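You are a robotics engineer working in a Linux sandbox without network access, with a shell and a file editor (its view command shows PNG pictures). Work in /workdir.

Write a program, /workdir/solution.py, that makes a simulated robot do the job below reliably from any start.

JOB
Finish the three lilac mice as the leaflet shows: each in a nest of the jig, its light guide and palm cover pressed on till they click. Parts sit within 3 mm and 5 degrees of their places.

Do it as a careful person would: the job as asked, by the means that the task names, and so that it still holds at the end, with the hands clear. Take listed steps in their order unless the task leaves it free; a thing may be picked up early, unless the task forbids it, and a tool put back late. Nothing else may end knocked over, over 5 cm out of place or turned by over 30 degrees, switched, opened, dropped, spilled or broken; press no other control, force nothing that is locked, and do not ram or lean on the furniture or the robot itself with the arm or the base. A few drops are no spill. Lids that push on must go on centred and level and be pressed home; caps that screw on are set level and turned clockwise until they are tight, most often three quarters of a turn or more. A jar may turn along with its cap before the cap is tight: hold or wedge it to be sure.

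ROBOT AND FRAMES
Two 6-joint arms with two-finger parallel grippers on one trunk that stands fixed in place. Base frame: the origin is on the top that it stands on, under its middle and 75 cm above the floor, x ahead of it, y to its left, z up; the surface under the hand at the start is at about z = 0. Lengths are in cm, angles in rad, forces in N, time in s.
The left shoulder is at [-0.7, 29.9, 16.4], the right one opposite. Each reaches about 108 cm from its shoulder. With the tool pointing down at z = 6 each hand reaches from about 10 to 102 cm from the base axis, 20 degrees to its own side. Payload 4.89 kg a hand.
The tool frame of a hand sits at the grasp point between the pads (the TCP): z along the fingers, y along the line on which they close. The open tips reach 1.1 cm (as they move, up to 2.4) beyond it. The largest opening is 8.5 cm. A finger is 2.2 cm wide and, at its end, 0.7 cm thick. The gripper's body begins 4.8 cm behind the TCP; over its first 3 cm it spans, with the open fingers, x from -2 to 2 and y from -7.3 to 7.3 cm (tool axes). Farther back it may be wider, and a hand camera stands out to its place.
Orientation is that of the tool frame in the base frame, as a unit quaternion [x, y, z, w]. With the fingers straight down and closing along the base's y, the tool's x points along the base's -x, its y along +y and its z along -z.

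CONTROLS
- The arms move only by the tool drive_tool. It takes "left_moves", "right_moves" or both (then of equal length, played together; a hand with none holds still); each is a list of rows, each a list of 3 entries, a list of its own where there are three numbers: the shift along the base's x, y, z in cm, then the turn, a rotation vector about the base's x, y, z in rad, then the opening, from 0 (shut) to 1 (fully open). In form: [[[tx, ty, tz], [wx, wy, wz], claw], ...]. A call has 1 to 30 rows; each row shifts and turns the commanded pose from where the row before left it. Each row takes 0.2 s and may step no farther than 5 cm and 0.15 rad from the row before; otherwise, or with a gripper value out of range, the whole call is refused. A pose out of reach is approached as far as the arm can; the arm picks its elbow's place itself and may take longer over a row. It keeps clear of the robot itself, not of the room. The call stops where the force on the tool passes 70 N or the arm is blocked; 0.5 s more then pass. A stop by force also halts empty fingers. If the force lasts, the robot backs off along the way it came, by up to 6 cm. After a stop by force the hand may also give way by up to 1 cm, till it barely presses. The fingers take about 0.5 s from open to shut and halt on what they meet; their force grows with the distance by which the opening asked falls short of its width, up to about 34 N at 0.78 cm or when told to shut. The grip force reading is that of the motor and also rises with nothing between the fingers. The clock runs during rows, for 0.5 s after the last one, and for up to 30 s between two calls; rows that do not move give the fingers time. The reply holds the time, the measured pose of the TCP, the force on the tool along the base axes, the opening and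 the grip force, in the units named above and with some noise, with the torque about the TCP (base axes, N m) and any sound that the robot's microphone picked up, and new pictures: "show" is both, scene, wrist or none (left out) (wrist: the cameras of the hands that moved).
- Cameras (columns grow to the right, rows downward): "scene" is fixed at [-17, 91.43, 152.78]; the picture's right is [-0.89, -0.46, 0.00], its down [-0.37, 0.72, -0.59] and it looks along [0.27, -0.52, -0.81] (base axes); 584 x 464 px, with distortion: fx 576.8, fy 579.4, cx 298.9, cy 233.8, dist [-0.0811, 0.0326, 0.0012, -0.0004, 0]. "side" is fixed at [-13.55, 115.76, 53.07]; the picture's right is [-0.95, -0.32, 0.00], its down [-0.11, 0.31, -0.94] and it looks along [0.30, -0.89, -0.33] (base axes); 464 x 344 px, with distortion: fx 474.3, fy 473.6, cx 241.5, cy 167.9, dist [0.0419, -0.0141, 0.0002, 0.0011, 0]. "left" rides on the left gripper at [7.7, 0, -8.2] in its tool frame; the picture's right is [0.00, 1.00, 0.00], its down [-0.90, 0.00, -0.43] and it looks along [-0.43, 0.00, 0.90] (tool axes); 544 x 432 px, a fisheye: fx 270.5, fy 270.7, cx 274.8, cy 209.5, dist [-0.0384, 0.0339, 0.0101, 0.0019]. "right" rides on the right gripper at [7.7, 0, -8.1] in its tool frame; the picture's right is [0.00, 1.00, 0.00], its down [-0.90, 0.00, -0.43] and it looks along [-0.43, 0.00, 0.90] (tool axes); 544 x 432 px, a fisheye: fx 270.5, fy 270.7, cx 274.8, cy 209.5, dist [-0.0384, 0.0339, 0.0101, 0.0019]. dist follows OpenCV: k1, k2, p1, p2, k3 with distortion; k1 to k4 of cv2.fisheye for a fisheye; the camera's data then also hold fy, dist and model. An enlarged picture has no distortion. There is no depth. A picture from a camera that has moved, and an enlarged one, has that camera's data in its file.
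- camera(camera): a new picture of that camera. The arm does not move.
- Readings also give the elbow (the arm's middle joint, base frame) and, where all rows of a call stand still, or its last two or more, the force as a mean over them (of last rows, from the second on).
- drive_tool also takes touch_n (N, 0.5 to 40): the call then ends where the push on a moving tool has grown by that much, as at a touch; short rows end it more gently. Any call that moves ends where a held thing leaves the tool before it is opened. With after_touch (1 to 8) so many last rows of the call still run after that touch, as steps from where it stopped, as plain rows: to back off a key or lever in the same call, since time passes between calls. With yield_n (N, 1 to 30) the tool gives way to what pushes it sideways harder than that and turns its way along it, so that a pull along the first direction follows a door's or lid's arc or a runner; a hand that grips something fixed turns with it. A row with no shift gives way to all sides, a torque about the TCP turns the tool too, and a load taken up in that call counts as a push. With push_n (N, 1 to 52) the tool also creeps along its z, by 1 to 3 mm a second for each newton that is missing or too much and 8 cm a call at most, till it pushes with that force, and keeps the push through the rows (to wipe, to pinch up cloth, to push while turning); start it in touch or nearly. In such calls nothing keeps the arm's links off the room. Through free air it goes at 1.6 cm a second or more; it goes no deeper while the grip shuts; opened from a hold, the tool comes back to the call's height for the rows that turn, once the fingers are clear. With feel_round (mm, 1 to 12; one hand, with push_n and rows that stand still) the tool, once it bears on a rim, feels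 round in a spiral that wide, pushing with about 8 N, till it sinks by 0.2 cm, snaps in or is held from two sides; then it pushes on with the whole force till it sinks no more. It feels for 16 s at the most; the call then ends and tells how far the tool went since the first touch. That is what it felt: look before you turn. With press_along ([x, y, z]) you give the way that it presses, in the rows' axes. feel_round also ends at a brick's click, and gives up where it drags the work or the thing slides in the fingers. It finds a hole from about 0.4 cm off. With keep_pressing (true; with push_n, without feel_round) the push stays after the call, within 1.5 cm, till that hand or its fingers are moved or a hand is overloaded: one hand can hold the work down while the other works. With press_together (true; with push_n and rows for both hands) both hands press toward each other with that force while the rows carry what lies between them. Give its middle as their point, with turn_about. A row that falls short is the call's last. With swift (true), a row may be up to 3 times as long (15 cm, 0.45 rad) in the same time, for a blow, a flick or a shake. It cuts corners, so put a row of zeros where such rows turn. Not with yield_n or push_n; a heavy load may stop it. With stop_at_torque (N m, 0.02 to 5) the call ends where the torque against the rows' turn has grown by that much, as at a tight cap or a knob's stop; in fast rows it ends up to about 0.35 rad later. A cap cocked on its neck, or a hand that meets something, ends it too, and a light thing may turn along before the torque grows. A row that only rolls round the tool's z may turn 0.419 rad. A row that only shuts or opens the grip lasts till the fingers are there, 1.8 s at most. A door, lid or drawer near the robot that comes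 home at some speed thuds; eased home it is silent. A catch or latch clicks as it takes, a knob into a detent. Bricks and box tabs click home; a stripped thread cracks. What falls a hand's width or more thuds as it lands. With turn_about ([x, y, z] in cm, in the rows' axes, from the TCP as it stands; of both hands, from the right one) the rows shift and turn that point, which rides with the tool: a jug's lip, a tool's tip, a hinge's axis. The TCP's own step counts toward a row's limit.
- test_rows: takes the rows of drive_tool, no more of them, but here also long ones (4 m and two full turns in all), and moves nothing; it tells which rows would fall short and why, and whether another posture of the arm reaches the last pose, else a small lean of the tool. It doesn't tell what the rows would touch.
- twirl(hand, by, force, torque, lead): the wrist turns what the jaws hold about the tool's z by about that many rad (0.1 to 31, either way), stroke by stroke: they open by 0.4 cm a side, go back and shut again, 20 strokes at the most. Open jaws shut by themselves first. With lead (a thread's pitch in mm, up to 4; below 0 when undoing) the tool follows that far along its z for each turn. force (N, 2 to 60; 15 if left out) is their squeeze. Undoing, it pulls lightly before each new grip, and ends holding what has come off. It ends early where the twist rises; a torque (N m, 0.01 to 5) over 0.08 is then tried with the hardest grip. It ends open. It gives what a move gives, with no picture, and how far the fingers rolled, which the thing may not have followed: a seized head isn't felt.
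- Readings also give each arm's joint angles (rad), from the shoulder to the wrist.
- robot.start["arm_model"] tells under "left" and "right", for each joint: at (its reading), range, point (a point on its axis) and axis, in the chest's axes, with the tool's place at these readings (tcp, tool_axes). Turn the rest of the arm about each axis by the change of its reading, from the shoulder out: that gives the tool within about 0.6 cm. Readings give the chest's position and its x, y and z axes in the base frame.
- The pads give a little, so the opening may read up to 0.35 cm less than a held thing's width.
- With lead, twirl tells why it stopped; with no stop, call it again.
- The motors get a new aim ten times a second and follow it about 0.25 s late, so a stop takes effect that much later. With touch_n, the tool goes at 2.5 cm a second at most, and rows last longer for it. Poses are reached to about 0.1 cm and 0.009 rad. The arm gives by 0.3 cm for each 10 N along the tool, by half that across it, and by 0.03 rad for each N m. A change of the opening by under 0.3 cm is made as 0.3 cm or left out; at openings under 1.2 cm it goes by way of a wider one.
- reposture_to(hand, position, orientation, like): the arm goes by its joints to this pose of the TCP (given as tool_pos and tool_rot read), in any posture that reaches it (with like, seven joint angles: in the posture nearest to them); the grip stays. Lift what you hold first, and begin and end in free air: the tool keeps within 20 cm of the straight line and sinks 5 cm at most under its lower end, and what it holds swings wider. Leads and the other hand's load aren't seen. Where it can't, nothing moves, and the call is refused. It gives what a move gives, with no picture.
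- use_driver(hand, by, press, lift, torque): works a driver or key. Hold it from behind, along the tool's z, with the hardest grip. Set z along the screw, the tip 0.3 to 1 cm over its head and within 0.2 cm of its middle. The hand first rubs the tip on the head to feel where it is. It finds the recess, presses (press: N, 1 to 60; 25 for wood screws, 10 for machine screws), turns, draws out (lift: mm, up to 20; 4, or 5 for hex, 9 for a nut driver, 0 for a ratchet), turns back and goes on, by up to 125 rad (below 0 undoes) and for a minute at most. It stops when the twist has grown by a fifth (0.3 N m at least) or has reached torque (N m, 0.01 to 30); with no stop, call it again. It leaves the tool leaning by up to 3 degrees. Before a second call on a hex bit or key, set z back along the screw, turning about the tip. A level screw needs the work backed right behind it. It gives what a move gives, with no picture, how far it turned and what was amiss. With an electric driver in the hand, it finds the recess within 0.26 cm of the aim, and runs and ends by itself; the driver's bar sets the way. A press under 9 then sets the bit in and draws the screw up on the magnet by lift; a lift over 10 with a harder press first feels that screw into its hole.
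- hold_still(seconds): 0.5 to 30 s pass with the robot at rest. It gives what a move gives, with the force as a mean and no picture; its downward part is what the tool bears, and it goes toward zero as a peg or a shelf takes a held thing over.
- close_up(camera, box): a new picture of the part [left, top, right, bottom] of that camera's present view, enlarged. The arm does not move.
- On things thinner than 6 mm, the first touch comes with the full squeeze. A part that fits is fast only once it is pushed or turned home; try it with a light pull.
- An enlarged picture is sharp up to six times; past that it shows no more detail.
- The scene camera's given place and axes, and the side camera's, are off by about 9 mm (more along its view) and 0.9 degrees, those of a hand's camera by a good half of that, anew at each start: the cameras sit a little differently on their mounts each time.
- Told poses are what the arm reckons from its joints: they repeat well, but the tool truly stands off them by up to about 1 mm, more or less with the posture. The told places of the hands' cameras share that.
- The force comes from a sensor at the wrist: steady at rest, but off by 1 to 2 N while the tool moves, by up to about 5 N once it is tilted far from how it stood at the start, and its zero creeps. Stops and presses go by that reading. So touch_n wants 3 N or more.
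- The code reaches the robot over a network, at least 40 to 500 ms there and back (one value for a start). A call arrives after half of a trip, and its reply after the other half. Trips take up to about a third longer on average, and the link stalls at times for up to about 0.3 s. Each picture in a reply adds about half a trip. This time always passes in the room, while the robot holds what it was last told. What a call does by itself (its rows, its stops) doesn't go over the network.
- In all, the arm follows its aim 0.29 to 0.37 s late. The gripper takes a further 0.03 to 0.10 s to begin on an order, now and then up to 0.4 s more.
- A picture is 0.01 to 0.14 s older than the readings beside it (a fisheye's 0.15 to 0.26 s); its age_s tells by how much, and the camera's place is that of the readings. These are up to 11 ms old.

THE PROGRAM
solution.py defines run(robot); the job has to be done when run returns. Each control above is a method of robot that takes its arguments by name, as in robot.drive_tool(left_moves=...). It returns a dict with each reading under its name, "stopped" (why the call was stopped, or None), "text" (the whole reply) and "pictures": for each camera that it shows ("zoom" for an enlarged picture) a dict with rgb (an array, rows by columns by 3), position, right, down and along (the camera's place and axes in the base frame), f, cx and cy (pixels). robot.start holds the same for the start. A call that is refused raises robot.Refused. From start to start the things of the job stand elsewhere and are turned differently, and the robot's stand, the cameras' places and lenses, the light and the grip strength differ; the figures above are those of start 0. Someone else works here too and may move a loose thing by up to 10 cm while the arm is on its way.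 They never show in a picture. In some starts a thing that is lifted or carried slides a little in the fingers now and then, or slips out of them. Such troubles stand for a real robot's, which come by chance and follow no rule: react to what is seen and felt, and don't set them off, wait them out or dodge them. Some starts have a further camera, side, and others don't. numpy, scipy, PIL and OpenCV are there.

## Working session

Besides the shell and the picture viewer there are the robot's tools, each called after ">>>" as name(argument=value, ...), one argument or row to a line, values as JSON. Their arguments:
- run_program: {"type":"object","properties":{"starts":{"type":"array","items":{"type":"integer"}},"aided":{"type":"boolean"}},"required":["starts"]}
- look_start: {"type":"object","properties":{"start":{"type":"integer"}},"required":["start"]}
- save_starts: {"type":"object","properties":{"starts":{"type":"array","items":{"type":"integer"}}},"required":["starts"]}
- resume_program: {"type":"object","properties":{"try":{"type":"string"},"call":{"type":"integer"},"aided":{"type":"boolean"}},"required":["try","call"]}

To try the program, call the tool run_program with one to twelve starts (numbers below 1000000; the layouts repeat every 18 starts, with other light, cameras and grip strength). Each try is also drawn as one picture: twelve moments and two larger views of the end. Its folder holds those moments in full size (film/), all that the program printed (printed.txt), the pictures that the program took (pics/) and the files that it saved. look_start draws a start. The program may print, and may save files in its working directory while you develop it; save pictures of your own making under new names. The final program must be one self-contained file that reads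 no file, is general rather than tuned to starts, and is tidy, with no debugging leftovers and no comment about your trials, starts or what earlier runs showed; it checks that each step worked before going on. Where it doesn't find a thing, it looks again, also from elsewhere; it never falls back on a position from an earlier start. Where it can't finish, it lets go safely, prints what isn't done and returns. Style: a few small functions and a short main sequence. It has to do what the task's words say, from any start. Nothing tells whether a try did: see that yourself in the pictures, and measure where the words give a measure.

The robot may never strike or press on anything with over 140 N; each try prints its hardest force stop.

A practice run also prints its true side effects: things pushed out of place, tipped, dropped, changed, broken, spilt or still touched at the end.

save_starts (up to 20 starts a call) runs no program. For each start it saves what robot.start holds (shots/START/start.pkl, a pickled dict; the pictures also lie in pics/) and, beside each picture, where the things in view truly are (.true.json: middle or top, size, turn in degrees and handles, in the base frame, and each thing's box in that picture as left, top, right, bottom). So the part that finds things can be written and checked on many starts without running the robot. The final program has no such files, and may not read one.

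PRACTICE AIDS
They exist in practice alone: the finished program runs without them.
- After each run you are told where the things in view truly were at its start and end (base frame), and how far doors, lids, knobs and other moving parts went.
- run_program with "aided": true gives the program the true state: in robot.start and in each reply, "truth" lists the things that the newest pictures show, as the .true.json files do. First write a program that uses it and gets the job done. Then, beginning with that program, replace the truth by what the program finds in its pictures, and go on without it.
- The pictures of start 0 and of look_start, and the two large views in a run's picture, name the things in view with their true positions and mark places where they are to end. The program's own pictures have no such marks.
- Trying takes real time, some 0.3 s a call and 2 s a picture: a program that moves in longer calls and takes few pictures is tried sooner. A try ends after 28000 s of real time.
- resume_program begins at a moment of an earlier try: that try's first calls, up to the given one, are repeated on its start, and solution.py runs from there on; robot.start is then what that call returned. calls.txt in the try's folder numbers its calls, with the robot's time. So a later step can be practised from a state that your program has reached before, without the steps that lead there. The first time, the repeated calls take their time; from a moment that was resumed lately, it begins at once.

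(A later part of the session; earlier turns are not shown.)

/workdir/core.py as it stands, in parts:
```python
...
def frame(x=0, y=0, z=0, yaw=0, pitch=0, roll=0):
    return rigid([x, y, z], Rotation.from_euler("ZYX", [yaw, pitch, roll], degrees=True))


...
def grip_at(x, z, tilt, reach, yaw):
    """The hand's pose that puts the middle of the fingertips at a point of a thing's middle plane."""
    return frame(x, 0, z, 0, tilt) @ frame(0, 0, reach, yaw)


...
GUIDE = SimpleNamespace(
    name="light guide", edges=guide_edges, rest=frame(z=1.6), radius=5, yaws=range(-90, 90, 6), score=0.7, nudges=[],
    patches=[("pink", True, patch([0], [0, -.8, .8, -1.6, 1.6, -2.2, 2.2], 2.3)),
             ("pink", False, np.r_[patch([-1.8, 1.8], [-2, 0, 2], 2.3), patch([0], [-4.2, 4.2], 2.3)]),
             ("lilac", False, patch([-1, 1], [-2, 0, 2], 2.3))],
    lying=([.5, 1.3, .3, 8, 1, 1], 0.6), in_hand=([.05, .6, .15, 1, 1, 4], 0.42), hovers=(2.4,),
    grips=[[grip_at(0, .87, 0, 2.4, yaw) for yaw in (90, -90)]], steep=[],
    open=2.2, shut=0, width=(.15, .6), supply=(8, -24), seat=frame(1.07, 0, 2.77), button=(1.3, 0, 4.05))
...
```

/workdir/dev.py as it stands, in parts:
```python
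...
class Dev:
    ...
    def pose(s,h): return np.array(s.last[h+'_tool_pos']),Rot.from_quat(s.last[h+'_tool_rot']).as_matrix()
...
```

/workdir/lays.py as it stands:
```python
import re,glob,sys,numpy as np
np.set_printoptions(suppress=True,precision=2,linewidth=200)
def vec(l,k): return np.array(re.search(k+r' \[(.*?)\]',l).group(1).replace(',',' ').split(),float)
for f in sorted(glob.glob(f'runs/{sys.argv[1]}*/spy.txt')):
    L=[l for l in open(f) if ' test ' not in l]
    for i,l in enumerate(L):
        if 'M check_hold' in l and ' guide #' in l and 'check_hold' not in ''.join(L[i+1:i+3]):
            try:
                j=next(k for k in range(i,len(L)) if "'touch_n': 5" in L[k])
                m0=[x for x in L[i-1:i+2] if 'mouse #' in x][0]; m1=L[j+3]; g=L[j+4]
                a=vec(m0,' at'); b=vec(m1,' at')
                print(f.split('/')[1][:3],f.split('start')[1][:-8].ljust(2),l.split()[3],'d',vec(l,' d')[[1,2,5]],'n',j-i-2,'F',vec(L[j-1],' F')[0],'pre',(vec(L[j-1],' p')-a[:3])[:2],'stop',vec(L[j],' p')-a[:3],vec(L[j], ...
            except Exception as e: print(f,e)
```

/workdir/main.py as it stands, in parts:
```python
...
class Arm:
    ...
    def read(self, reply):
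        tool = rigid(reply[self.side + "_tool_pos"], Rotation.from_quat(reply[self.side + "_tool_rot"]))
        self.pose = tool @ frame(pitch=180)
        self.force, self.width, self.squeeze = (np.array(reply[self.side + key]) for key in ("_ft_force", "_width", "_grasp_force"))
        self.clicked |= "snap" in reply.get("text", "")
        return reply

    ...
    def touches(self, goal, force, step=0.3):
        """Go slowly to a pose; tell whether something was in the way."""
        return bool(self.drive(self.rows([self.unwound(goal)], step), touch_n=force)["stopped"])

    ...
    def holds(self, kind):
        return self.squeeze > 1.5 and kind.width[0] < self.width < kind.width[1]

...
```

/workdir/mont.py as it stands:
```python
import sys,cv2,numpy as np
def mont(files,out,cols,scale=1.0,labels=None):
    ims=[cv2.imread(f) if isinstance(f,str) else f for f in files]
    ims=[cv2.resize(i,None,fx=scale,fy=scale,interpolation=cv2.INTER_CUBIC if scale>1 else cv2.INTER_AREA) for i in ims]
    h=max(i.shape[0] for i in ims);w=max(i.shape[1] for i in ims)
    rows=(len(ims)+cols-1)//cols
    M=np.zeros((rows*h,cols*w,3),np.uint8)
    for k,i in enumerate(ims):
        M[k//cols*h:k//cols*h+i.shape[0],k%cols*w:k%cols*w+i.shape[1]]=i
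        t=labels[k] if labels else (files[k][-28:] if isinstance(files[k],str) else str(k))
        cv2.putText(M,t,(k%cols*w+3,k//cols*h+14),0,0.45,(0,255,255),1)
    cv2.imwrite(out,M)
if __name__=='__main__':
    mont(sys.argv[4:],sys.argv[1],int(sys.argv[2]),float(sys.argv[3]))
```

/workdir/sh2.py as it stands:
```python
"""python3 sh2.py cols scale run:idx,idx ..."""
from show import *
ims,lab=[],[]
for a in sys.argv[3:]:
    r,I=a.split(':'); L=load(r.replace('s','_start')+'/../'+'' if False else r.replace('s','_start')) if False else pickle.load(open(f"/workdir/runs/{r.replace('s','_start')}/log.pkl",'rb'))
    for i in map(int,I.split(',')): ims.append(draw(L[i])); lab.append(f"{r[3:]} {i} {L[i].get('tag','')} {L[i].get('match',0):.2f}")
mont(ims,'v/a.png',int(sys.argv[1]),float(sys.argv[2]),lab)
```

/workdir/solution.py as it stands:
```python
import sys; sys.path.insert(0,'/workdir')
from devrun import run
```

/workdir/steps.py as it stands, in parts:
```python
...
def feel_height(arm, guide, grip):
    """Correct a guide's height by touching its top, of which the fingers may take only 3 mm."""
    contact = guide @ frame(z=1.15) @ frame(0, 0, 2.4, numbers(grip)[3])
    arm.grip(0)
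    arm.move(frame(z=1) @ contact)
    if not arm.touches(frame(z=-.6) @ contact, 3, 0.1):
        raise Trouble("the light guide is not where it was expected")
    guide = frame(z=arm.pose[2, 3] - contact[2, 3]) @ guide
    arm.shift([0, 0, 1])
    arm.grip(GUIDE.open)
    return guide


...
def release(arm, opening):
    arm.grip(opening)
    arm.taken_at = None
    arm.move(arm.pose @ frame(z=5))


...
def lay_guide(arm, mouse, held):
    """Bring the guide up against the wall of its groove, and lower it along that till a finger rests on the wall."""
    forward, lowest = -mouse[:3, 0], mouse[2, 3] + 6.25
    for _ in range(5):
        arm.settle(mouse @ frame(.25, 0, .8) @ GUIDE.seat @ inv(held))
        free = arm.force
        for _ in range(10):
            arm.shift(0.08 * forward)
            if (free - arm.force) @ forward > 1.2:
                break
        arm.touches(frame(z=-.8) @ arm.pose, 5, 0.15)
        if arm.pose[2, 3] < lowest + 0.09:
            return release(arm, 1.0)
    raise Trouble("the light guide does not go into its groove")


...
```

```bash
cd /workdir && grep -n "def lay_guide" -A28 steps_v1.py; grep -n "GUIDE = " -A10 core_v1.py; python3 lays.py 021; python3 lays.py 020;  python3 lays.py 022
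```

```text
161:def lay_guide(arm, mouse, held):
162-    """Bring the guide up against the wall of its groove, and lower it along that."""
163-    arm.settle(mouse @ frame(.25, 0, .8) @ GUIDE.seat @ inv(held))
164-    forward, free = -mouse[:3, 0], arm.force
165-    for _ in range(8):
166-        arm.shift(0.08 * forward)
167-        if (free - arm.force) @ forward > 1.2:
168-            break
169-    arm.touches(frame(z=-.7) @ arm.pose, 5)
170-    release(arm, 1.0)
171-
172-
173-def lay_cover(arm, mouse, held):
174-    arm.settle(mouse @ frame(.08, 0, 1.2) @ COVER.seat @ inv(held))
175-    arm.touches(mouse @ frame(0, 0, .3) @ COVER.seat @ inv(held), 5)
176-    release(arm, 7.5)
177-
178-
179-def press_home(arm, kind, mouse):
180-    """Press on a part with shut fingers, harder and harder, till it clicks."""
181-    yaw = 0 if kind is COVER else 90 * np.sign(numbers(inv(mouse) @ arm.pose)[3])
182-    contact = mouse @ frame(*kind.button, yaw) @ frame(z=2.4)
183-    arm.grip(0)
184-    arm.move(frame(z=3) @ contact)
185-    arm.settle(frame(z=.6) @ contact)
186-    free, clicked = arm.force[2], False
187-    for _ in range(14):
188-        clicked = "snap" in arm.shift([0, 0, -.25])["text"]
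189-        if clicked or arm.force[2] - free > 48:
251:GUIDE = SimpleNamespace(
252-    name="light guide", edges=guide_edges, rest=frame(z=1.6), radius=5, yaws=range(-90, 90, 6), score=0.7, match=0.4, nudges=[],
253-    patches=[("pink", True, patch([0], [0, -.8, .8, -1.6, 1.6, -2.2, 2.2], 2.3)),
254-             ("pink", False, np.r_[patch([-1.8, 1.8], [-2, 0, 2], 2.3), patch([0], [-4.2, 4.2], 2.3)]),
255-             ("lilac", False, patch([-1, 1], [-2, 0, 2], 2.3))],
256-    grips=[grips(0, .7, 0, 2.4, (90, -90))], steep=[],
257-    open=2.2, shut=0, width=(.15, .6), slide=[.05, .3, .1, 1, 1, 4], seat=frame(1.07, 0, 2.77), button=(1.3, 0, 4.05))
258-COVER = SimpleNamespace(
259-    name="palm cover", edges=cover_edges, rest=frame(z=1.6, pitch=-9), radius=5, yaws=range(0, 360, 15), score=0.7, match=0.55,
260-    nudges=[frame(pitch=9) @ frame(yaw=yaw, pitch=-9) for yaw in range(40, 360, 40)],
261-    patches=[("lilac", True, patch([0, -1.6, -.8, .8, 1.5], [0, -.6, .6], 2.2)),
runs/021_start11/spy.txt 
021 15 r d [-0.05  0.    0.94] n 7 F 2.5 pre [0.97 0.17] stop [1.   0.16 6.3 ] [ 0.7 -0.6 -0.3] rel 0.01 mv -0.03 0.98
021 15 l d [-0.05 -0.01  0.73] n 8 F 1.5 pre [0.91 0.06] stop [0.89 0.06 6.21] [ 1.  -0.6  0.1] rel 0.0 mv -0.14 0.97
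021 15 l d [-0.04 -0.01  0.86] n 5 F 2.5 pre [0.97 0.07] stop [0.97 0.08 6.23] [ 1.3 -1.1  0.8] rel 0.0 mv -0.09 0.97
021 17 l d [0.02 0.01 0.26] n 6 F 1.1 pre [ 1.   -0.08] stop [ 0.99 -0.07  6.27] [0.  0.  0.6] rel 0.0 mv 0.06 0.97
021 17 l d [-0.   -0.   -0.03] n 8 F 3.3 pre [0.89 0.  ] stop [0.87 0.   6.25] [1.4 0.1 0.9] rel 0.0 mv -0.11 0.97
021 17 l d [0.04 0.01 0.56] n 8 F 3.2 pre [ 0.85 -0.06] stop [ 0.88 -0.07  6.45] [2.2 0.1 0.1] rel 0.0 mv -0.13 0.97
021 2  l d [ 0.01 -0.01  0.27] n 7 F 2.4 pre [ 0.92 -0.04] stop [ 0.91 -0.03  6.26] [-0.1  0.1  1.2] rel 0.01 mv -0.11 0.99
021 2  l d [0.01 0.   0.47] n 8 F 2.5 pre [ 0.86 -0.02] stop [0.88 0.02 6.53] [ 0.9 -0.1 -0.3] rel -0.11 mv -0.15 0.98
021 2  l d [-0.01 -0.01  0.19] n 7 F 2.4 pre [0.92 0.1 ] stop [0.93 0.1  6.26] [ 0.  -0.2  0.8] rel 0.0 mv -0.09 0.98
021 3  l d [-0.02 -0.01 -0.15] n 7 F 1.8 pre [0.92 0.06] stop [0.94 0.02 6.27] [ 0.2 -0.3  1.2] rel 0.0 mv -0.14 0.98
021 3  l d [-0.04  0.    0.65] n 6 F 3.2 pre [0.98 0.04] stop [0.96 0.05 6.39] [ 1.2 -0.1  0.5] rel 0.01 mv -0.07 0.98
021 3  l d [-0.01  0.01  0.4 ] n 9 F 3.1 pre [0.92 0.09] stop [0.95 0.05 6.24] [ 0.9 -0.1  0.5] rel 0.0 mv -0.09 0.99
021 4  l d [-0.27 -0.02  0.05] n 3 F 0.1 pre [1.32 0.23] stop [1.26 0.34 6.99] [ 0.5 -0.9  1.3] rel -0.12 mv -0.05 0.27
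021 5  l d [-0.05 -0.01  0.12] n 7 F 2.8 pre [0.94 0.16] stop [0.95 0.09 6.26] [ 0.5 -0.9  0.4] rel 0.0 mv -0.05 0.97
021 5  l d [0.01 0.   0.77] n 8 F 2.4 pre [ 0.9  -0.01] stop [0.9  0.01 6.32] [ 0.9 -0.5 -0.2] rel 0.0 mv -0.11 0.97
021 5  l d [0.02 0.01 0.81] n 7 F 1.9 pre [ 0.92 -0.01] stop [0.93 0.   6.25] [ 1.1 -0.4  0.1] rel 0.0 mv -0.06 0.97
021 6  r d [-0.04 -0.    0.87] n 8 F 1.0 pre [0.97 0.16] stop [0.97 0.14 6.23] [0.9 0.5 0.1] rel 0.01 mv -0.1 0.97
021 6  r d [-0.05 -0.    0.16] n 9 F 3.2 pre [0.88 0.03] stop [0.89 0.03 6.32] [0.7 0.8 0.2] rel 0.0 mv -0.15 0.97
021 6  r d [-0.01  0.    0.72] n 9 F 3.1 pre [0.85 0.08] stop [0.91 0.03 6.26] [0.9 0.1 0.9] rel -0.01 mv -0.17 0.97
021 7  l d [-0.01 -0.01  0.22] n 7 F 2.8 pre [1.   0.01] stop [ 0.98 -0.02  6.27] [0.7 0.1 1.1] rel 0.0 mv -0.03 0.97
021 7  l d [ 0.   -0.01  0.14] n 6 F 2.2 pre [ 0.97 -0.01] stop [ 0.99 -0.02  6.28] [ 0.6 -0.2  0.6] rel 0.0 mv -0.08 0.97
021 7  l d [0.   0.   0.48] n 8 F 3.1 pre [ 0.89 -0.06] stop [ 0.9  -0.05  6.3 ] [ 1.2 -0.2  0.3] rel 0.0 mv -0.13 0.97
020 0  r d [0.01 0.02 1.65] n 9 F 3.2 pre [0.88 0.09] stop [0.88 0.09 6.24] [0.4 0.5 0.8] rel 0.0 mv -0.14 0.98
020 0  r d [0.   0.01 0.88] n 8 F 2.5 pre [0.94 0.11] stop [0.94 0.07 6.2 ] [0.9 0.2 1.4] rel 0.0 mv -0.11 1.00
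020 0  r d [-0.01  0.02  1.89] n 8 F 2.2 pre [0.89 0.08] stop [0.9  0.14 6.21] [ 1.  -0.5  0.6] rel 0.0 mv -0.15 0.98
020 1  r d [0.05 0.01 0.37] n 8 F 1.7 pre [0.94 0.  ] stop [ 0.93 -0.03  6.18] [ 3.1 -0.2  1.9] rel -0.03 mv -0.06 0.97
020 1  r d [0.01 0.   0.06] n 9 F 3.3 pre [0.85 0.09] stop [0.8  0.1  6.77] [ 1.9 -0.3  0.8] rel -0.08 mv -0.17 0.98
020 1  l d [-0.02 -0.    0.9 ] n 8 F 1.9 pre [0.94 0.19] stop [0.97 0.11 6.22] [ 1.  -1.4  1.9] rel 0.0 mv -0.07 0.97
020 15 r d [-0.    0.01  0.97] n 7 F 2.4 pre [0.91 0.12] stop [0.92 0.15 6.19] [ 1.6 -0.1  4.2] rel 0.0 mv -0.13 0.98
020 15 l d [-0.03 -0.    0.63] n 7 F 1.2 pre [0.97 0.08] stop [1.   0.09 6.22] [-0.1 -0.8  0.3] rel 0.0 mv -0.11 0.97
020 15 l d [-0.03 -0.01  0.78] n 7 F 1.7 pre [0.93 0.07] stop [0.92 0.11 6.22] [ 0.7 -1.1  1.1] rel 0.0 mv -0.13 0.97
020 8  r d [-0.06  0.01  1.04] n 7 F 1.7 pre [0.82 0.2 ] stop [0.86 0.14 6.33] [1.6 0.  0.6] rel 0.0 mv -0.14 0.97
020 8  r d [-0.03  0.01  1.45] n 7 F 3.1 pre [0.88 0.08] stop [0.86 0.1  6.25] [0.7 0.4 1.4] rel 0.0 mv -0.13 0.97
020 8  r d [-0.06  0.01  1.24] n 8 F 2.9 pre [0.83 0.15] stop [0.83 0.2  6.49] [ 1.3  0.3 -0.3] rel 0.01 mv -0.17 0.98
022 3  l d [-0.01  0.   -0.06] n 8 F 2.5 pre [0.94 0.2 ] stop [0.91 0.2  6.23] [ 0.8 -0.4  1.5] rel 0.01 mv -0.13 1.00
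022 3  l d [-0.    0.01 -0.03] n 6 F 2.0 pre [0.89 0.18] stop [0.88 0.18 6.25] [ 0.6 -0.5  1.3] rel 0.0 mv -0.14 1.00
022 3  l d [-0.01  0.    0.17] n 9 F 3.1 pre [0.96 0.14] stop [0.94 0.18 6.23] [ 1.4 -0.3  1.1] rel 0.0 mv -0.07 1.00
```

```bash
cd /workdir && for s in 15 1 8 4 9; do echo == $s; grep -v " test " runs/025_start$s/spy.txt | grep -B1 -A1 "'touch_n': 5" | grep -B1 -A1 "w 0\.[0-4]" | sed 's/  */ /g; s/head pan.*1\]//' | cut -c1-130; done
```

```text
== 15
--
237 r 4 t 427.1 p [28.6, -14.99, 7.9] F [1.9, -0.6, 0.1] w 0.35 g 40.3 head pan, tilt: [0.059, 1.114]
238 r 9 {'touch_n': 5} t 429.4 p [28.61, -14.97, 7.25] F [1.1, 0.2, 1.1] w 0.35 g 40.8 head pan, tilt: [0.059, 1.114] stopped in r
239 r 4 t 431.3 p [28.61, -14.97, 7.25] F [-0.2, 0.1, 0.8] w 1.0 g 0.0 head pan, tilt: [0.059, 1.114]
--
320 l 4 t 591.3 p [28.6, -5.05, 7.95] F [2.9, -0.6, 0.5] w 0.35 g 41.0 head pan, tilt: [0.059, 1.114]
321 l 9 {'touch_n': 5} t 593.2 p [28.6, -4.99, 7.51] F [1.2, -0.3, -0.3] w 0.35 g 40.0 head pan, tilt: [0.059, 1.114] stopped in r
322 l 4 t 594.9 p [28.91, -5.09, 7.94] F [-0.2, -0.5, -0.4] w 0.35 g 40.5 head pan, tilt: [0.059, 1.114]
--
330 l 4 t 608.0 p [28.59, -5.08, 7.88] F [2.2, -0.3, -0.1] w 0.35 g 40.1 head pan, tilt: [0.059, 1.114]
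331 l 9 {'touch_n': 5} t 610.6 p [28.61, -5.05, 7.27] F [3.5, 0.2, 2.5] w 0.35 g 40.7 head pan, tilt: [0.059, 1.114]
332 l 4 t 612.5 p [28.52, -5.08, 7.17] F [0.1, 0.1, 3.0] w 1.0 g 0.1 head pan, tilt: [0.059, 1.114] heard: click
== 1
--
177 r 4 t 358.6 p [33.55, -14.93, 8.0] F [1.5, 0.9, 0.3] w 0.36 g 27.7 
178 r 9 {'touch_n': 5} t 361.3 p [33.59, -14.91, 7.25] F [-0.1, 0.1, 1.7] w 0.36 g 27.8 
179 r 4 t 363.2 p [33.57, -14.91, 7.2] F [-1.4, 0.2, 2.5] w 1.01 g 0.1 heard: click
--
228 r 4 t 449.2 p [33.56, -5.01, 7.93] F [2.2, 0.6, 0.6] w 0.36 g 27.4 
229 r 9 {'touch_n': 5} t 451.4 p [33.59, -5.03, 7.29] F [0.9, 0.3, 0.2] w 0.36 g 27.0 stopped in row 7 (right hand): the force on 
230 r 4 t 453.3 p [33.58, -5.03, 7.29] F [-0.3, 0.5, 0.5] w 1.01 g 0.0 
--
283 l 4 t 558.2 p [33.62, 5.16, 7.97] F [2.1, -0.8, 1.6] w 0.36 g 28.2 
284 l 9 {'touch_n': 5} t 560.2 p [33.65, 5.14, 7.45] F [0.4, -0.9, 1.2] w 0.36 g 27.8 stopped in row 6 (left hand): the force on t
285 l 4 t 562.0 p [33.97, 5.06, 7.95] F [0.0, -0.4, 0.1] w 0.36 g 27.8 
--
293 l 4 t 575.4 p [33.6, 5.13, 7.98] F [2.4, -1.8, 1.4] w 0.36 g 27.6 
294 l 9 {'touch_n': 5} t 578.1 p [33.64, 5.12, 7.29] F [2.5, -1.0, 3.8] w 0.36 g 28.1 
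295 l 4 t 580.5 p [33.63, 5.12, 7.29] F [-1.1, -1.2, 1.2] w 1.01 g 0.1 
== 8
--
216 r 4 t 427.9 p [33.55, 15.23, 7.93] F [3.4, -0.2, 0.8] w 0.35 g 31.4 
217 r 9 {'touch_n': 5} t 430.2 p [33.59, 15.22, 7.3] F [1.0, 0.5, 0.5] w 0.35 g 31.4 stopped in row 8 (right hand): the force on t
218 r 4 t 432.2 p [33.59, 15.22, 7.3] F [0.1, 0.3, 0.2] w 0.99 g 0.0 
--
265 r 4 t 517.1 p [33.57, 25.16, 7.93] F [3.1, 0.3, 0.8] w 0.35 g 31.4 
266 r 9 {'touch_n': 5} t 519.8 p [33.61, 25.13, 7.32] F [1.9, 0.2, 3.7] w 0.35 g 32.2 
267 r 4 t 521.5 p [33.46, 25.09, 7.25] F [-0.2, 1.0, 2.3] w 0.99 g 0.8 
--
319 r 4 t 616.8 p [33.58, 35.08, 7.9] F [3.1, -0.1, 0.9] w 0.35 g 31.0 
320 r 9 {'touch_n': 5} t 619.5 p [33.56, 35.08, 7.3] F [4.2, 0.0, 2.9] w 0.35 g 31.0 
321 r 4 t 621.9 p [33.56, 35.09, 7.31] F [-0.1, 0.9, 0.2] w 0.99 g 0.5 
== 4
--
177 r 4 t 352.8 p [38.59, -9.93, 7.73] F [1.6, 0.7, 0.5] w 0.37 g 32.0 
178 r 9 {'touch_n': 5} t 354.9 p [38.56, -9.93, 7.28] F [0.4, 1.1, 1.6] w 0.37 g 32.4 stopped in row 7 (right hand): the force on 
179 r 4 t 356.6 p [38.56, -9.93, 7.28] F [0.5, 0.8, 0.6] w 0.99 g 0.0 
--
229 r 4 t 444.9 p [38.54, 0.02, 7.9] F [3.0, 0.5, 1.0] w 0.37 g 32.6 
230 r 9 {'touch_n': 5} t 447.1 p [38.54, 0.0, 7.32] F [0.9, 0.3, 1.7] w 0.37 g 31.9 stopped in row 8 (right hand): the force on th
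231 r 4 t 448.8 p [39.0, -0.01, 7.87] F [0.3, 0.3, 0.2] w 0.37 g 32.5 
--
238 r 4 t 460.7 p [38.53, 0.02, 7.87] F [2.1, 0.0, 0.0] w 0.37 g 32.8 
239 r 9 {'touch_n': 5} t 462.9 p [38.53, 0.01, 7.29] F [1.2, 0.8, 1.5] w 0.37 g 32.7 stopped in row 7 (right hand): the force on t
240 r 4 t 464.7 p [38.53, 0.01, 7.29] F [0.4, 0.5, 0.8] w 0.99 g 0.0 
--
287 r 4 t 548.6 p [38.51, 10.05, 7.87] F [3.4, -0.5, 1.4] w 0.37 g 32.7 
288 r 9 {'touch_n': 5} t 550.9 p [38.52, 10.06, 7.31] F [0.5, 0.2, 1.6] w 0.37 g 32.0 stopped in row 8 (right hand): the force on 
289 r 4 t 553.0 p [38.52, 10.06, 7.31] F [0.4, 0.1, 1.0] w 0.99 g 0.1 
== 9
--
196 l 4 t 365.9 p [38.59, -19.86, 7.85] F [3.8, 0.2, 0.7] w 0.36 g 34.4 
197 l 9 {'touch_n': 5} t 367.9 p [38.61, -19.84, 7.32] F [1.0, 0.7, 0.3] w 0.36 g 34.6 stopped in row 7 (left hand): the force on 
198 l 4 t 369.4 p [39.07, -19.86, 7.9] F [0.6, 0.4, -0.5] w 0.36 g 34.3 
--
207 l 4 t 383.4 p [38.57, -19.8, 7.9] F [3.2, 0.1, 0.1] w 0.36 g 34.4 
208 l 9 {'touch_n': 5} t 384.9 p [38.55, -19.86, 7.75] F [1.4, 0.4, 0.7] w 0.36 g 34.4 stopped in row 4 (left hand): the force on 
209 l 4 t 386.6 p [39.02, -19.83, 7.85] F [-0.2, 0.4, -0.7] w 0.36 g 34.5 
--
219 l 4 t 402.5 p [38.54, -19.8, 7.88] F [5.3, 0.9, 0.9] w 0.36 g 35.1 
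220 l 9 {'touch_n': 5} t 403.9 p [38.54, -19.79, 7.68] F [2.6, 0.3, 0.2] w 0.36 g 34.8 stopped in row 4 (left hand): the force on 
221 l 4 t 405.4 p [38.98, -19.85, 7.86] F [0.6, 0.3, -0.4] w 0.36 g 34.7 
--
229 l 4 t 417.9 p [38.57, -19.79, 7.77] F [2.0, 1.1, -0.4] w 0.36 g 35.0 
230 l 9 {'touch_n': 5} t 421.0 p [38.63, -19.79, 7.22] F [0.6, 0.2, 0.9] w 0.36 g 34.7 stopped in row 9 (left hand): the force on 
231 l 4 t 422.8 p [38.62, -19.79, 7.23] F [0.3, 0.4, 0.2] w 1.0 g 0.1 
--
283 l 4 t 504.4 p [38.57, -9.93, 7.88] F [3.6, 0.6, 0.6] w 0.36 g 34.5 
284 l 9 {'touch_n': 5} t 505.9 p [38.57, -9.95, 7.74] F [0.6, 0.0, 0.6] w 0.36 g 35.0 stopped in row 5 (left hand): the force on t
285 l 4 t 507.5 p [38.97, -9.92, 7.86] F [-0.3, 0.5, -0.1] w 0.36 g 34.4 
--
294 l 4 t 521.5 p [38.54, -9.89, 7.88] F [2.8, 1.2, 0.3] w 0.36 g 34.0 
295 l 9 {'touch_n': 5} t 522.9 p [38.57, -9.91, 7.54] F [0.6, 0.5, -0.8] w 0.36 g 34.6 stopped in row 4 (left hand): the force on 
296 l 4 t 524.5 p [38.94, -9.86, 7.9] F [-0.4, 0.5, -0.7] w 0.36 g 34.6 
--
304 l 4 t 537.0 p [38.58, -9.93, 7.77] F [1.4, 0.3, -0.3] w 0.36 g 34.4 
305 l 9 {'touch_n': 5} t 538.9 p [38.6, -9.93, 7.23] F [1.4, 0.4, 0.3] w 0.36 g 34.5 stopped in row 7 (left hand): the force on th
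306 l 4 t 540.5 p [38.6, -9.92, 7.22] F [0.0, 0.3, -0.3] w 1.0 g 0.0 
--
355 l 4 t 617.6 p [38.51, 0.13, 7.96] F [3.1, -0.1, 0.6] w 0.36 g 34.3 
356 l 9 {'touch_n': 5} t 620.2 p [38.55, 0.11, 7.24] F [2.1, 1.8, 3.7] w 0.36 g 34.5 
357 l 4 t 622.4 p [38.55, 0.11, 7.24] F [0.3, 0.4, 0.0] w 1.0 g 0.0 
```

```bash
cd /workdir && cat show.py && python3 sh2.py 2 1.6 025s16:41,42,43,40
```

```text
"""python3 show.py RUNGLOB cols scale idx..."""
import sys,glob,pickle,numpy as np,cv2
import main as M
from mont import mont
KIND={k.name:k for k in (M.JIG,M.MOUSE,M.GUIDE,M.COVER)}
def load(d):
    return pickle.load(open(glob.glob(f'/workdir/runs/{d}*/log.pkl')[0],'rb'))
def view(e):
    v=M.View(e['pic'],e['pose'],e.get('balance',1.0)); v.e=e; return v
def draw(e,pose=None,kind=None,marks=True):
    v=view(e); im=np.ascontiguousarray(np.uint8(e['pic']['rgb'])[...,::-1])
    pose=e.get('fit') if pose is None else pose
    if pose is not None and marks:
        for plane,s in (kind or KIND[e['kind']]).edges(v,pose):
            px,n=M.find_edges(v,np.eye(4),plane,M.place(pose,s),.1); q=v.project(M.place(pose,s.mean(1))); er=abs(((q-px)*n).sum(1))
            for p,ee in zip(q,er): cv2.circle(im,tuple(np.int32(np.clip(p,-999,999)*16)),24,(0,255,0) if ee<.04 else (0,0,255),-1,cv2.LINE_AA,4)
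    return im
if __name__=='__main__':
    L=load(sys.argv[1]); I=[int(i) for i in sys.argv[4:]]
    mont([draw(L[i]) for i in I],'v/a.png',int(sys.argv[2]),float(sys.argv[3]),[f"{i} {L[i].get('tag','')} {L[i].get('match',0):.2f}" for i in I])
```

View /workdir/v/a.png

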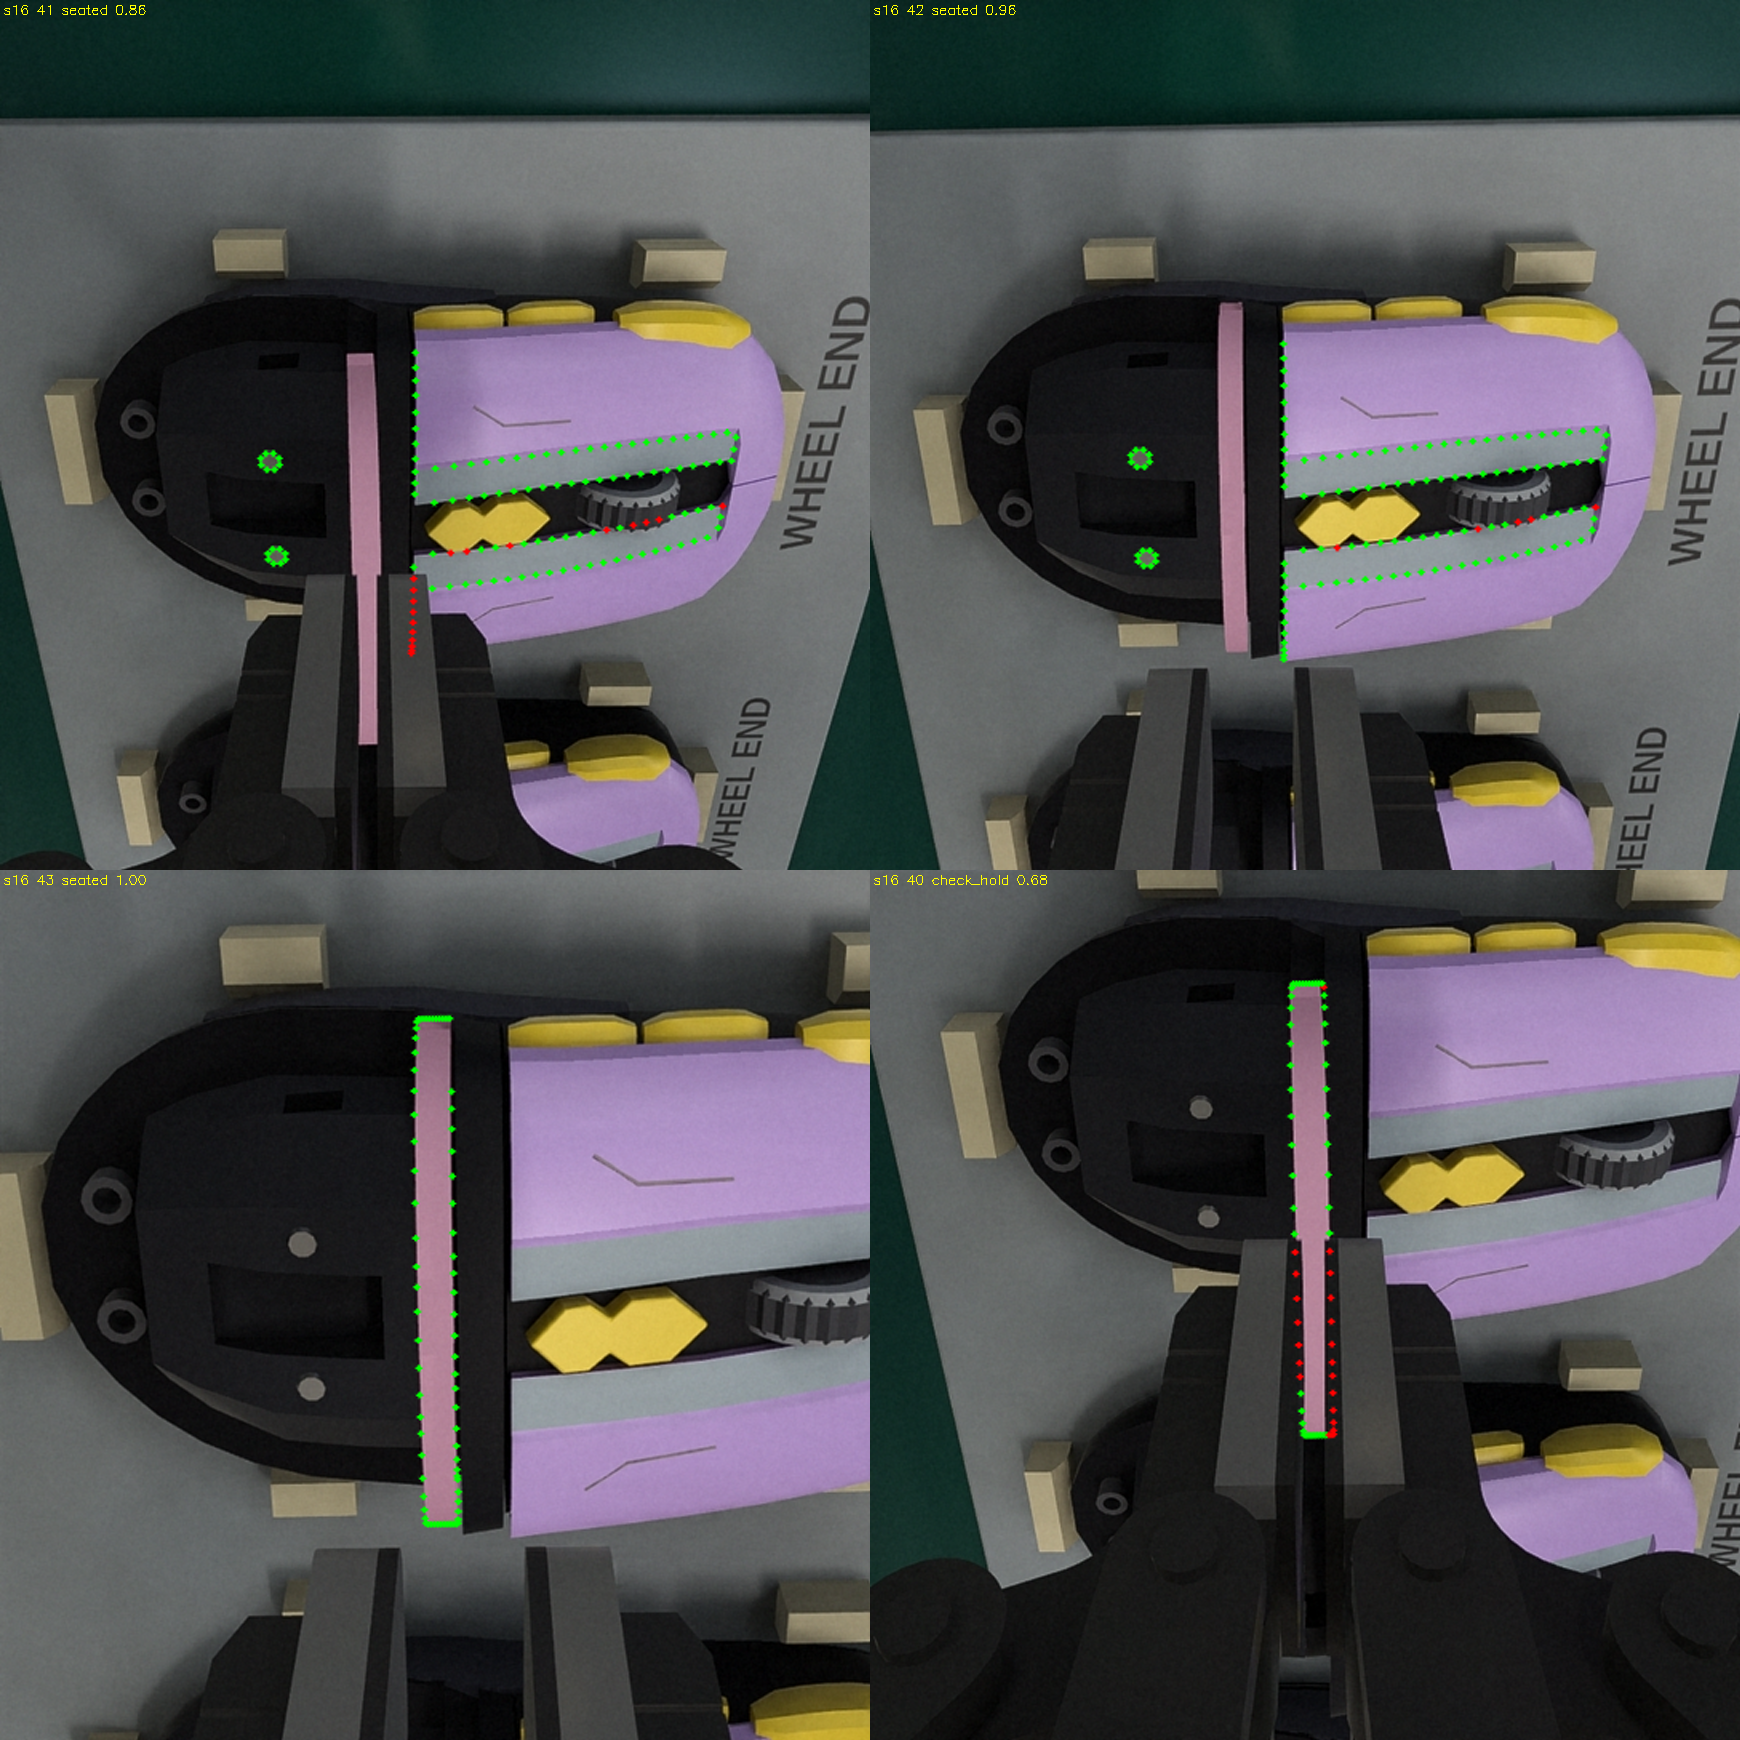

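```bash
cd /workdir && grep "M locate\|M find" runs/025_start15/spy.txt | sed 's/  */ /g' | awk '$1>275' | cut -c1-160 | head -30; grep "M locate\|M find" runs/025_start8/spy.txt | sed 's/  */ /g' | awk '$1>175 && $1<215' | cut -c1-160
```

```text
280 M find_again r guide #52 m=0.57 NONE at [27.62 -4.66 3.55 0.31] d [-1.07 0.33 -0.23 0.36 0.05 -0.15] err [-0.98 10.34 -0.25] 1.3 tilt 0
285 M locate r guide #54 m=0.44 NONE at [ 47.35 -12.47 1.41 82.79] d [ 0.35 1.64 -0.19 -1.21 0.03 0.36] err [18.75 2.53 -2.39] 83.8 tilt 0
286 M locate r guide #55 m=0.43 NONE at [ 26.82 -26.36 1.56 -3.35] d [-0.13 1.8 -0.04 -2.49 0.02 0.03] err [ 0.02 2.44 -0.04] -3.3 tilt 10
287 M locate r guide #56 m=0.43 NONE at [ 52.71 0.47 1.65 -10.47] d [ 0.43 0.85 0.05 4.53 0. -0.08] err [24.11 15.47 -2.15] -9.5 tilt 0
288 M locate r guide #57 m=0.67 at [ 18.89 -28.65 1.63 -0.12] d [-0.12 -1.08 0.03 1.52 -0.26 0.04] err [0.09 0.15 0.03] -0.1 tilt 0
354 M locate l guide #66 m=0.36 NONE at [ 26.78 -28.74 1.51 -0.39] d [-0.2 -0.39 -0.09 -0.01 -0. -0. ] err [-0.02 0.06 -0.09] -0.4 tilt 10
355 M locate l guide #67 m=0.44 NONE at [ 47.14 -19.77 1.31 -91.66] d [-0.09 -1.37 -0.29 -1.66 0.05 -0.61] err [18.54 -4.77 -2.49] -90.7 tilt 0
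360 M locate l guide #69 m=0.39 NONE at [ 26.74 -28.62 1.61 -0.94] d [-0.22 -0.6 0.01 -0.19 -0.07 -0. ] err [-0.06 0.18 0.01] -0.9 tilt 10
361 M locate l guide #70 m=0.29 NONE at [47.71 -4.1 1.56 66.51] d [ 0. 1.64 -0.04 2.51 -0.09 0.02] err [18.91 1. -2.24] 66.5 tilt 0
362 M locate l guide #71 m=0.40 NONE at [ 52.73 0.65 1.59 -10.32] d [ 0.23 -0.07 -0.01 1.68 -0.01 -0.06] err [23.93 5.75 -2.21] -10.3 tilt 0
366 M locate l guide #73 m=0.28 NONE at [ 49.29 -18.27 1.59 63. ] d [ 0.09 0.02 -0.01 -3. -0.02 -0.01] err [20.69 -3.27 -2.21] 64.0 tilt 0
367 M locate l guide #74 m=0.22 NONE at [50.72 -7.72 1.68 17.26] d [ 0.35 -1.63 0.08 -12.74 -0.1 0.07] err [21.92 -2.62 -2.12] 17.3 tilt 0
368 M locate l guide #75 m=0.25 NONE at [ 51.07 -0.96 1.61 -65.11] d [ 0.23 -0.81 0.01 6.89 0.01 -0.05] err [22.27 4.14 -2.19] -65.1 tilt 0
372 M locate l guide #77 m=0.19 NONE at [ 49.68 -6.42 1.87 -28.68] d [ 0.91 -2.26 0.27 -10.68 0.04 0.04] err [20.88 -1.32 -1.93] -28.7 tilt 0
376 M locate l guide #79 m=0.22 NONE at [50.64 10.37 1.61 30.25] d [-0.04 0.16 0.01 -5.75 -0.01 -0.03] err [21.84 15.47 -2.19] 30.3 tilt 0
387 M find_again l guide #82 m=0.53 NONE at [27.71 5.5 3.49 0.16] d [-1.03 0.48 -0.37 0.16 0.15 -0.27] err [-1.09 10.6 -0.31] 0.2 tilt 0
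392 M locate l guide #84 m=0.36 NONE at [51.82 10.23 1.64 29.4 ] d [ 0.23 -1.11 0.04 17.4 0.04 -0.11] err [23.02 15.33 -2.16] 29.4 tilt 0
393 M locate l guide #85 m=0.22 NONE at [ 51.06 -0.94 1.6 -65.5 ] d [ 0.22 -0.79 0. 6.5 0.02 -0.05] err [22.26 4.16 -2.2 ] -65.5 tilt 0
394 M locate l guide #86 m=0.28 NONE at [49.78 -5.17 1.66 25.15] d [ 0.69 1.12 0.06 -4.85 0.08 0.03] err [20.98 -0.07 -2.14] 25.2 tilt 0
395 M locate l guide #87 m=0.33 NONE at [ 49.36 -18.21 1.59 65.53] d [ 0.19 -0.32 -0.01 2.53 -0.06 0. ] err [20.76 -3.21 -2.21] 66.5 tilt 0
399 M locate l guide #89 m=0.28 NONE at [ 47.36 -10.61 1.54 74.76] d [-0.38 2.99 -0.06 8.76 -0.04 -0.04] err [18.76 4.39 -2.26] 75.8 tilt 0
400 M locate l guide #90 m=0.44 NONE at [ 26.78 -26.33 1.56 -2.01] d [-0.2 1.56 -0.04 -1.09 -0.04 0.04] err [-0.02 2.47 -0.04] -2.0 tilt 10
404 M locate l guide #92 m=0.22 NONE at [ 49.68 -6.43 1.87 -26.51] d [ 0.94 -2.25 0.27 -5.51 0.01 -0. ] err [20.88 -1.33 -1.93] -26.5 tilt 0
408 M locate l guide #94 m=0.43 NONE at [ 47.12 -19.59 1.35 91.95] d [ 0.01 1.25 -0.25 7.95 -0.05 0.52] err [18.52 -4.59 -2.45] 93.0 tilt 0
409 M locate l guide #95 m=0.40 NONE at [ 26.79 -28.71 1.54 -0.28] d [-0.17 -0.32 -0.06 0.12 -0.07 -0. ] err [-0.01 0.09 -0.06] -0.3 tilt 10
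413 M locate l guide #97 m=0.26 NONE at [51.04 9.55 1.63 23.77] d [ -0.17 -0.76 0.03 -12.23 0.04 0.01] err [22.24 14.65 -2.17] 23.8 tilt 0
425 M find_again l guide #100 m=0.32 NONE at [27.79 5.99 3.92 1.21] d [-0.95 0.98 0.06 1.22 -0.03 0.02] err [-1.01 11.09 0.12] 1.2 tilt 0
430 M locate l guide #102 m=0.39 NONE at [51.78 10.25 1.64 29.46] d [ 0.21 -1.59 0.04 17.46 0.05 -0.12] err [22.98 15.35 -2.16] 29.5 tilt 0
431 M locate l guide #103 m=0.24 NONE at [ 50.99 -0.85 1.59 -67.6 ] d [ 0.12 -0.82 -0.01 4.4 0.01 -0.03] err [22.19 4.25 -2.21] -67.6 tilt 0
432 M locate l guide #104 m=0.31 NONE at [48.19 -5.1 1.5 46.97] d [-0.44 2.03 -0.1 10.97 -0.08 0.05] err [19.39 0. -2.3 ] 47.0 tilt 0
183 M find_again r guide #45 m=0.54 NONE at [32.7 15.52 3.54 -0.02] d [-1.04 0.47 -0.3 -0.16 0.09 -0.21] err [ 0.7 14.32 1.94] -0.0 tilt 0
188 M locate r guide #47 m=0.76 at [32.07 1.35 1.59 0.2 ] d [-0.09 -0.54 -0.01 -1.07 0.17 0.05] err [ 0.07 0.15 -0.01] 0.2 tilt 0
```

```bash
cd /workdir && python3 - <<'E'
import re
s=open('core.py').read()
s=s.replace("grip_at(0, .87, 0, 2.4, yaw)","grip_at(0, .72, 0, 2.4, yaw)")
open('core.py','w').write(s)
s=open('steps.py').read()
s=s.replace('''of which the fingers may take only 3 mm.''','''of which the fingers may take only 4 mm.''')
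s=s.replace('''        arm.touches(frame(z=-.8) @ arm.pose, 5, 0.15)
        if arm.pose[2, 3] < lowest + 0.09:
            return release(arm, 1.0)
''','''        rests = arm.touches(frame(z=-1) @ arm.pose, 5)
        if not arm.holds(GUIDE):
            break
        if rests and arm.pose[2, 3] < lowest + 0.1:
            return release(arm, 1.0)
''')
open('steps.py','w').write(s)
E
cat core.py arm.py steps.py > main.py; cp main.py solution.py; python3 -c "import solution"
```

```text
(no output)
```

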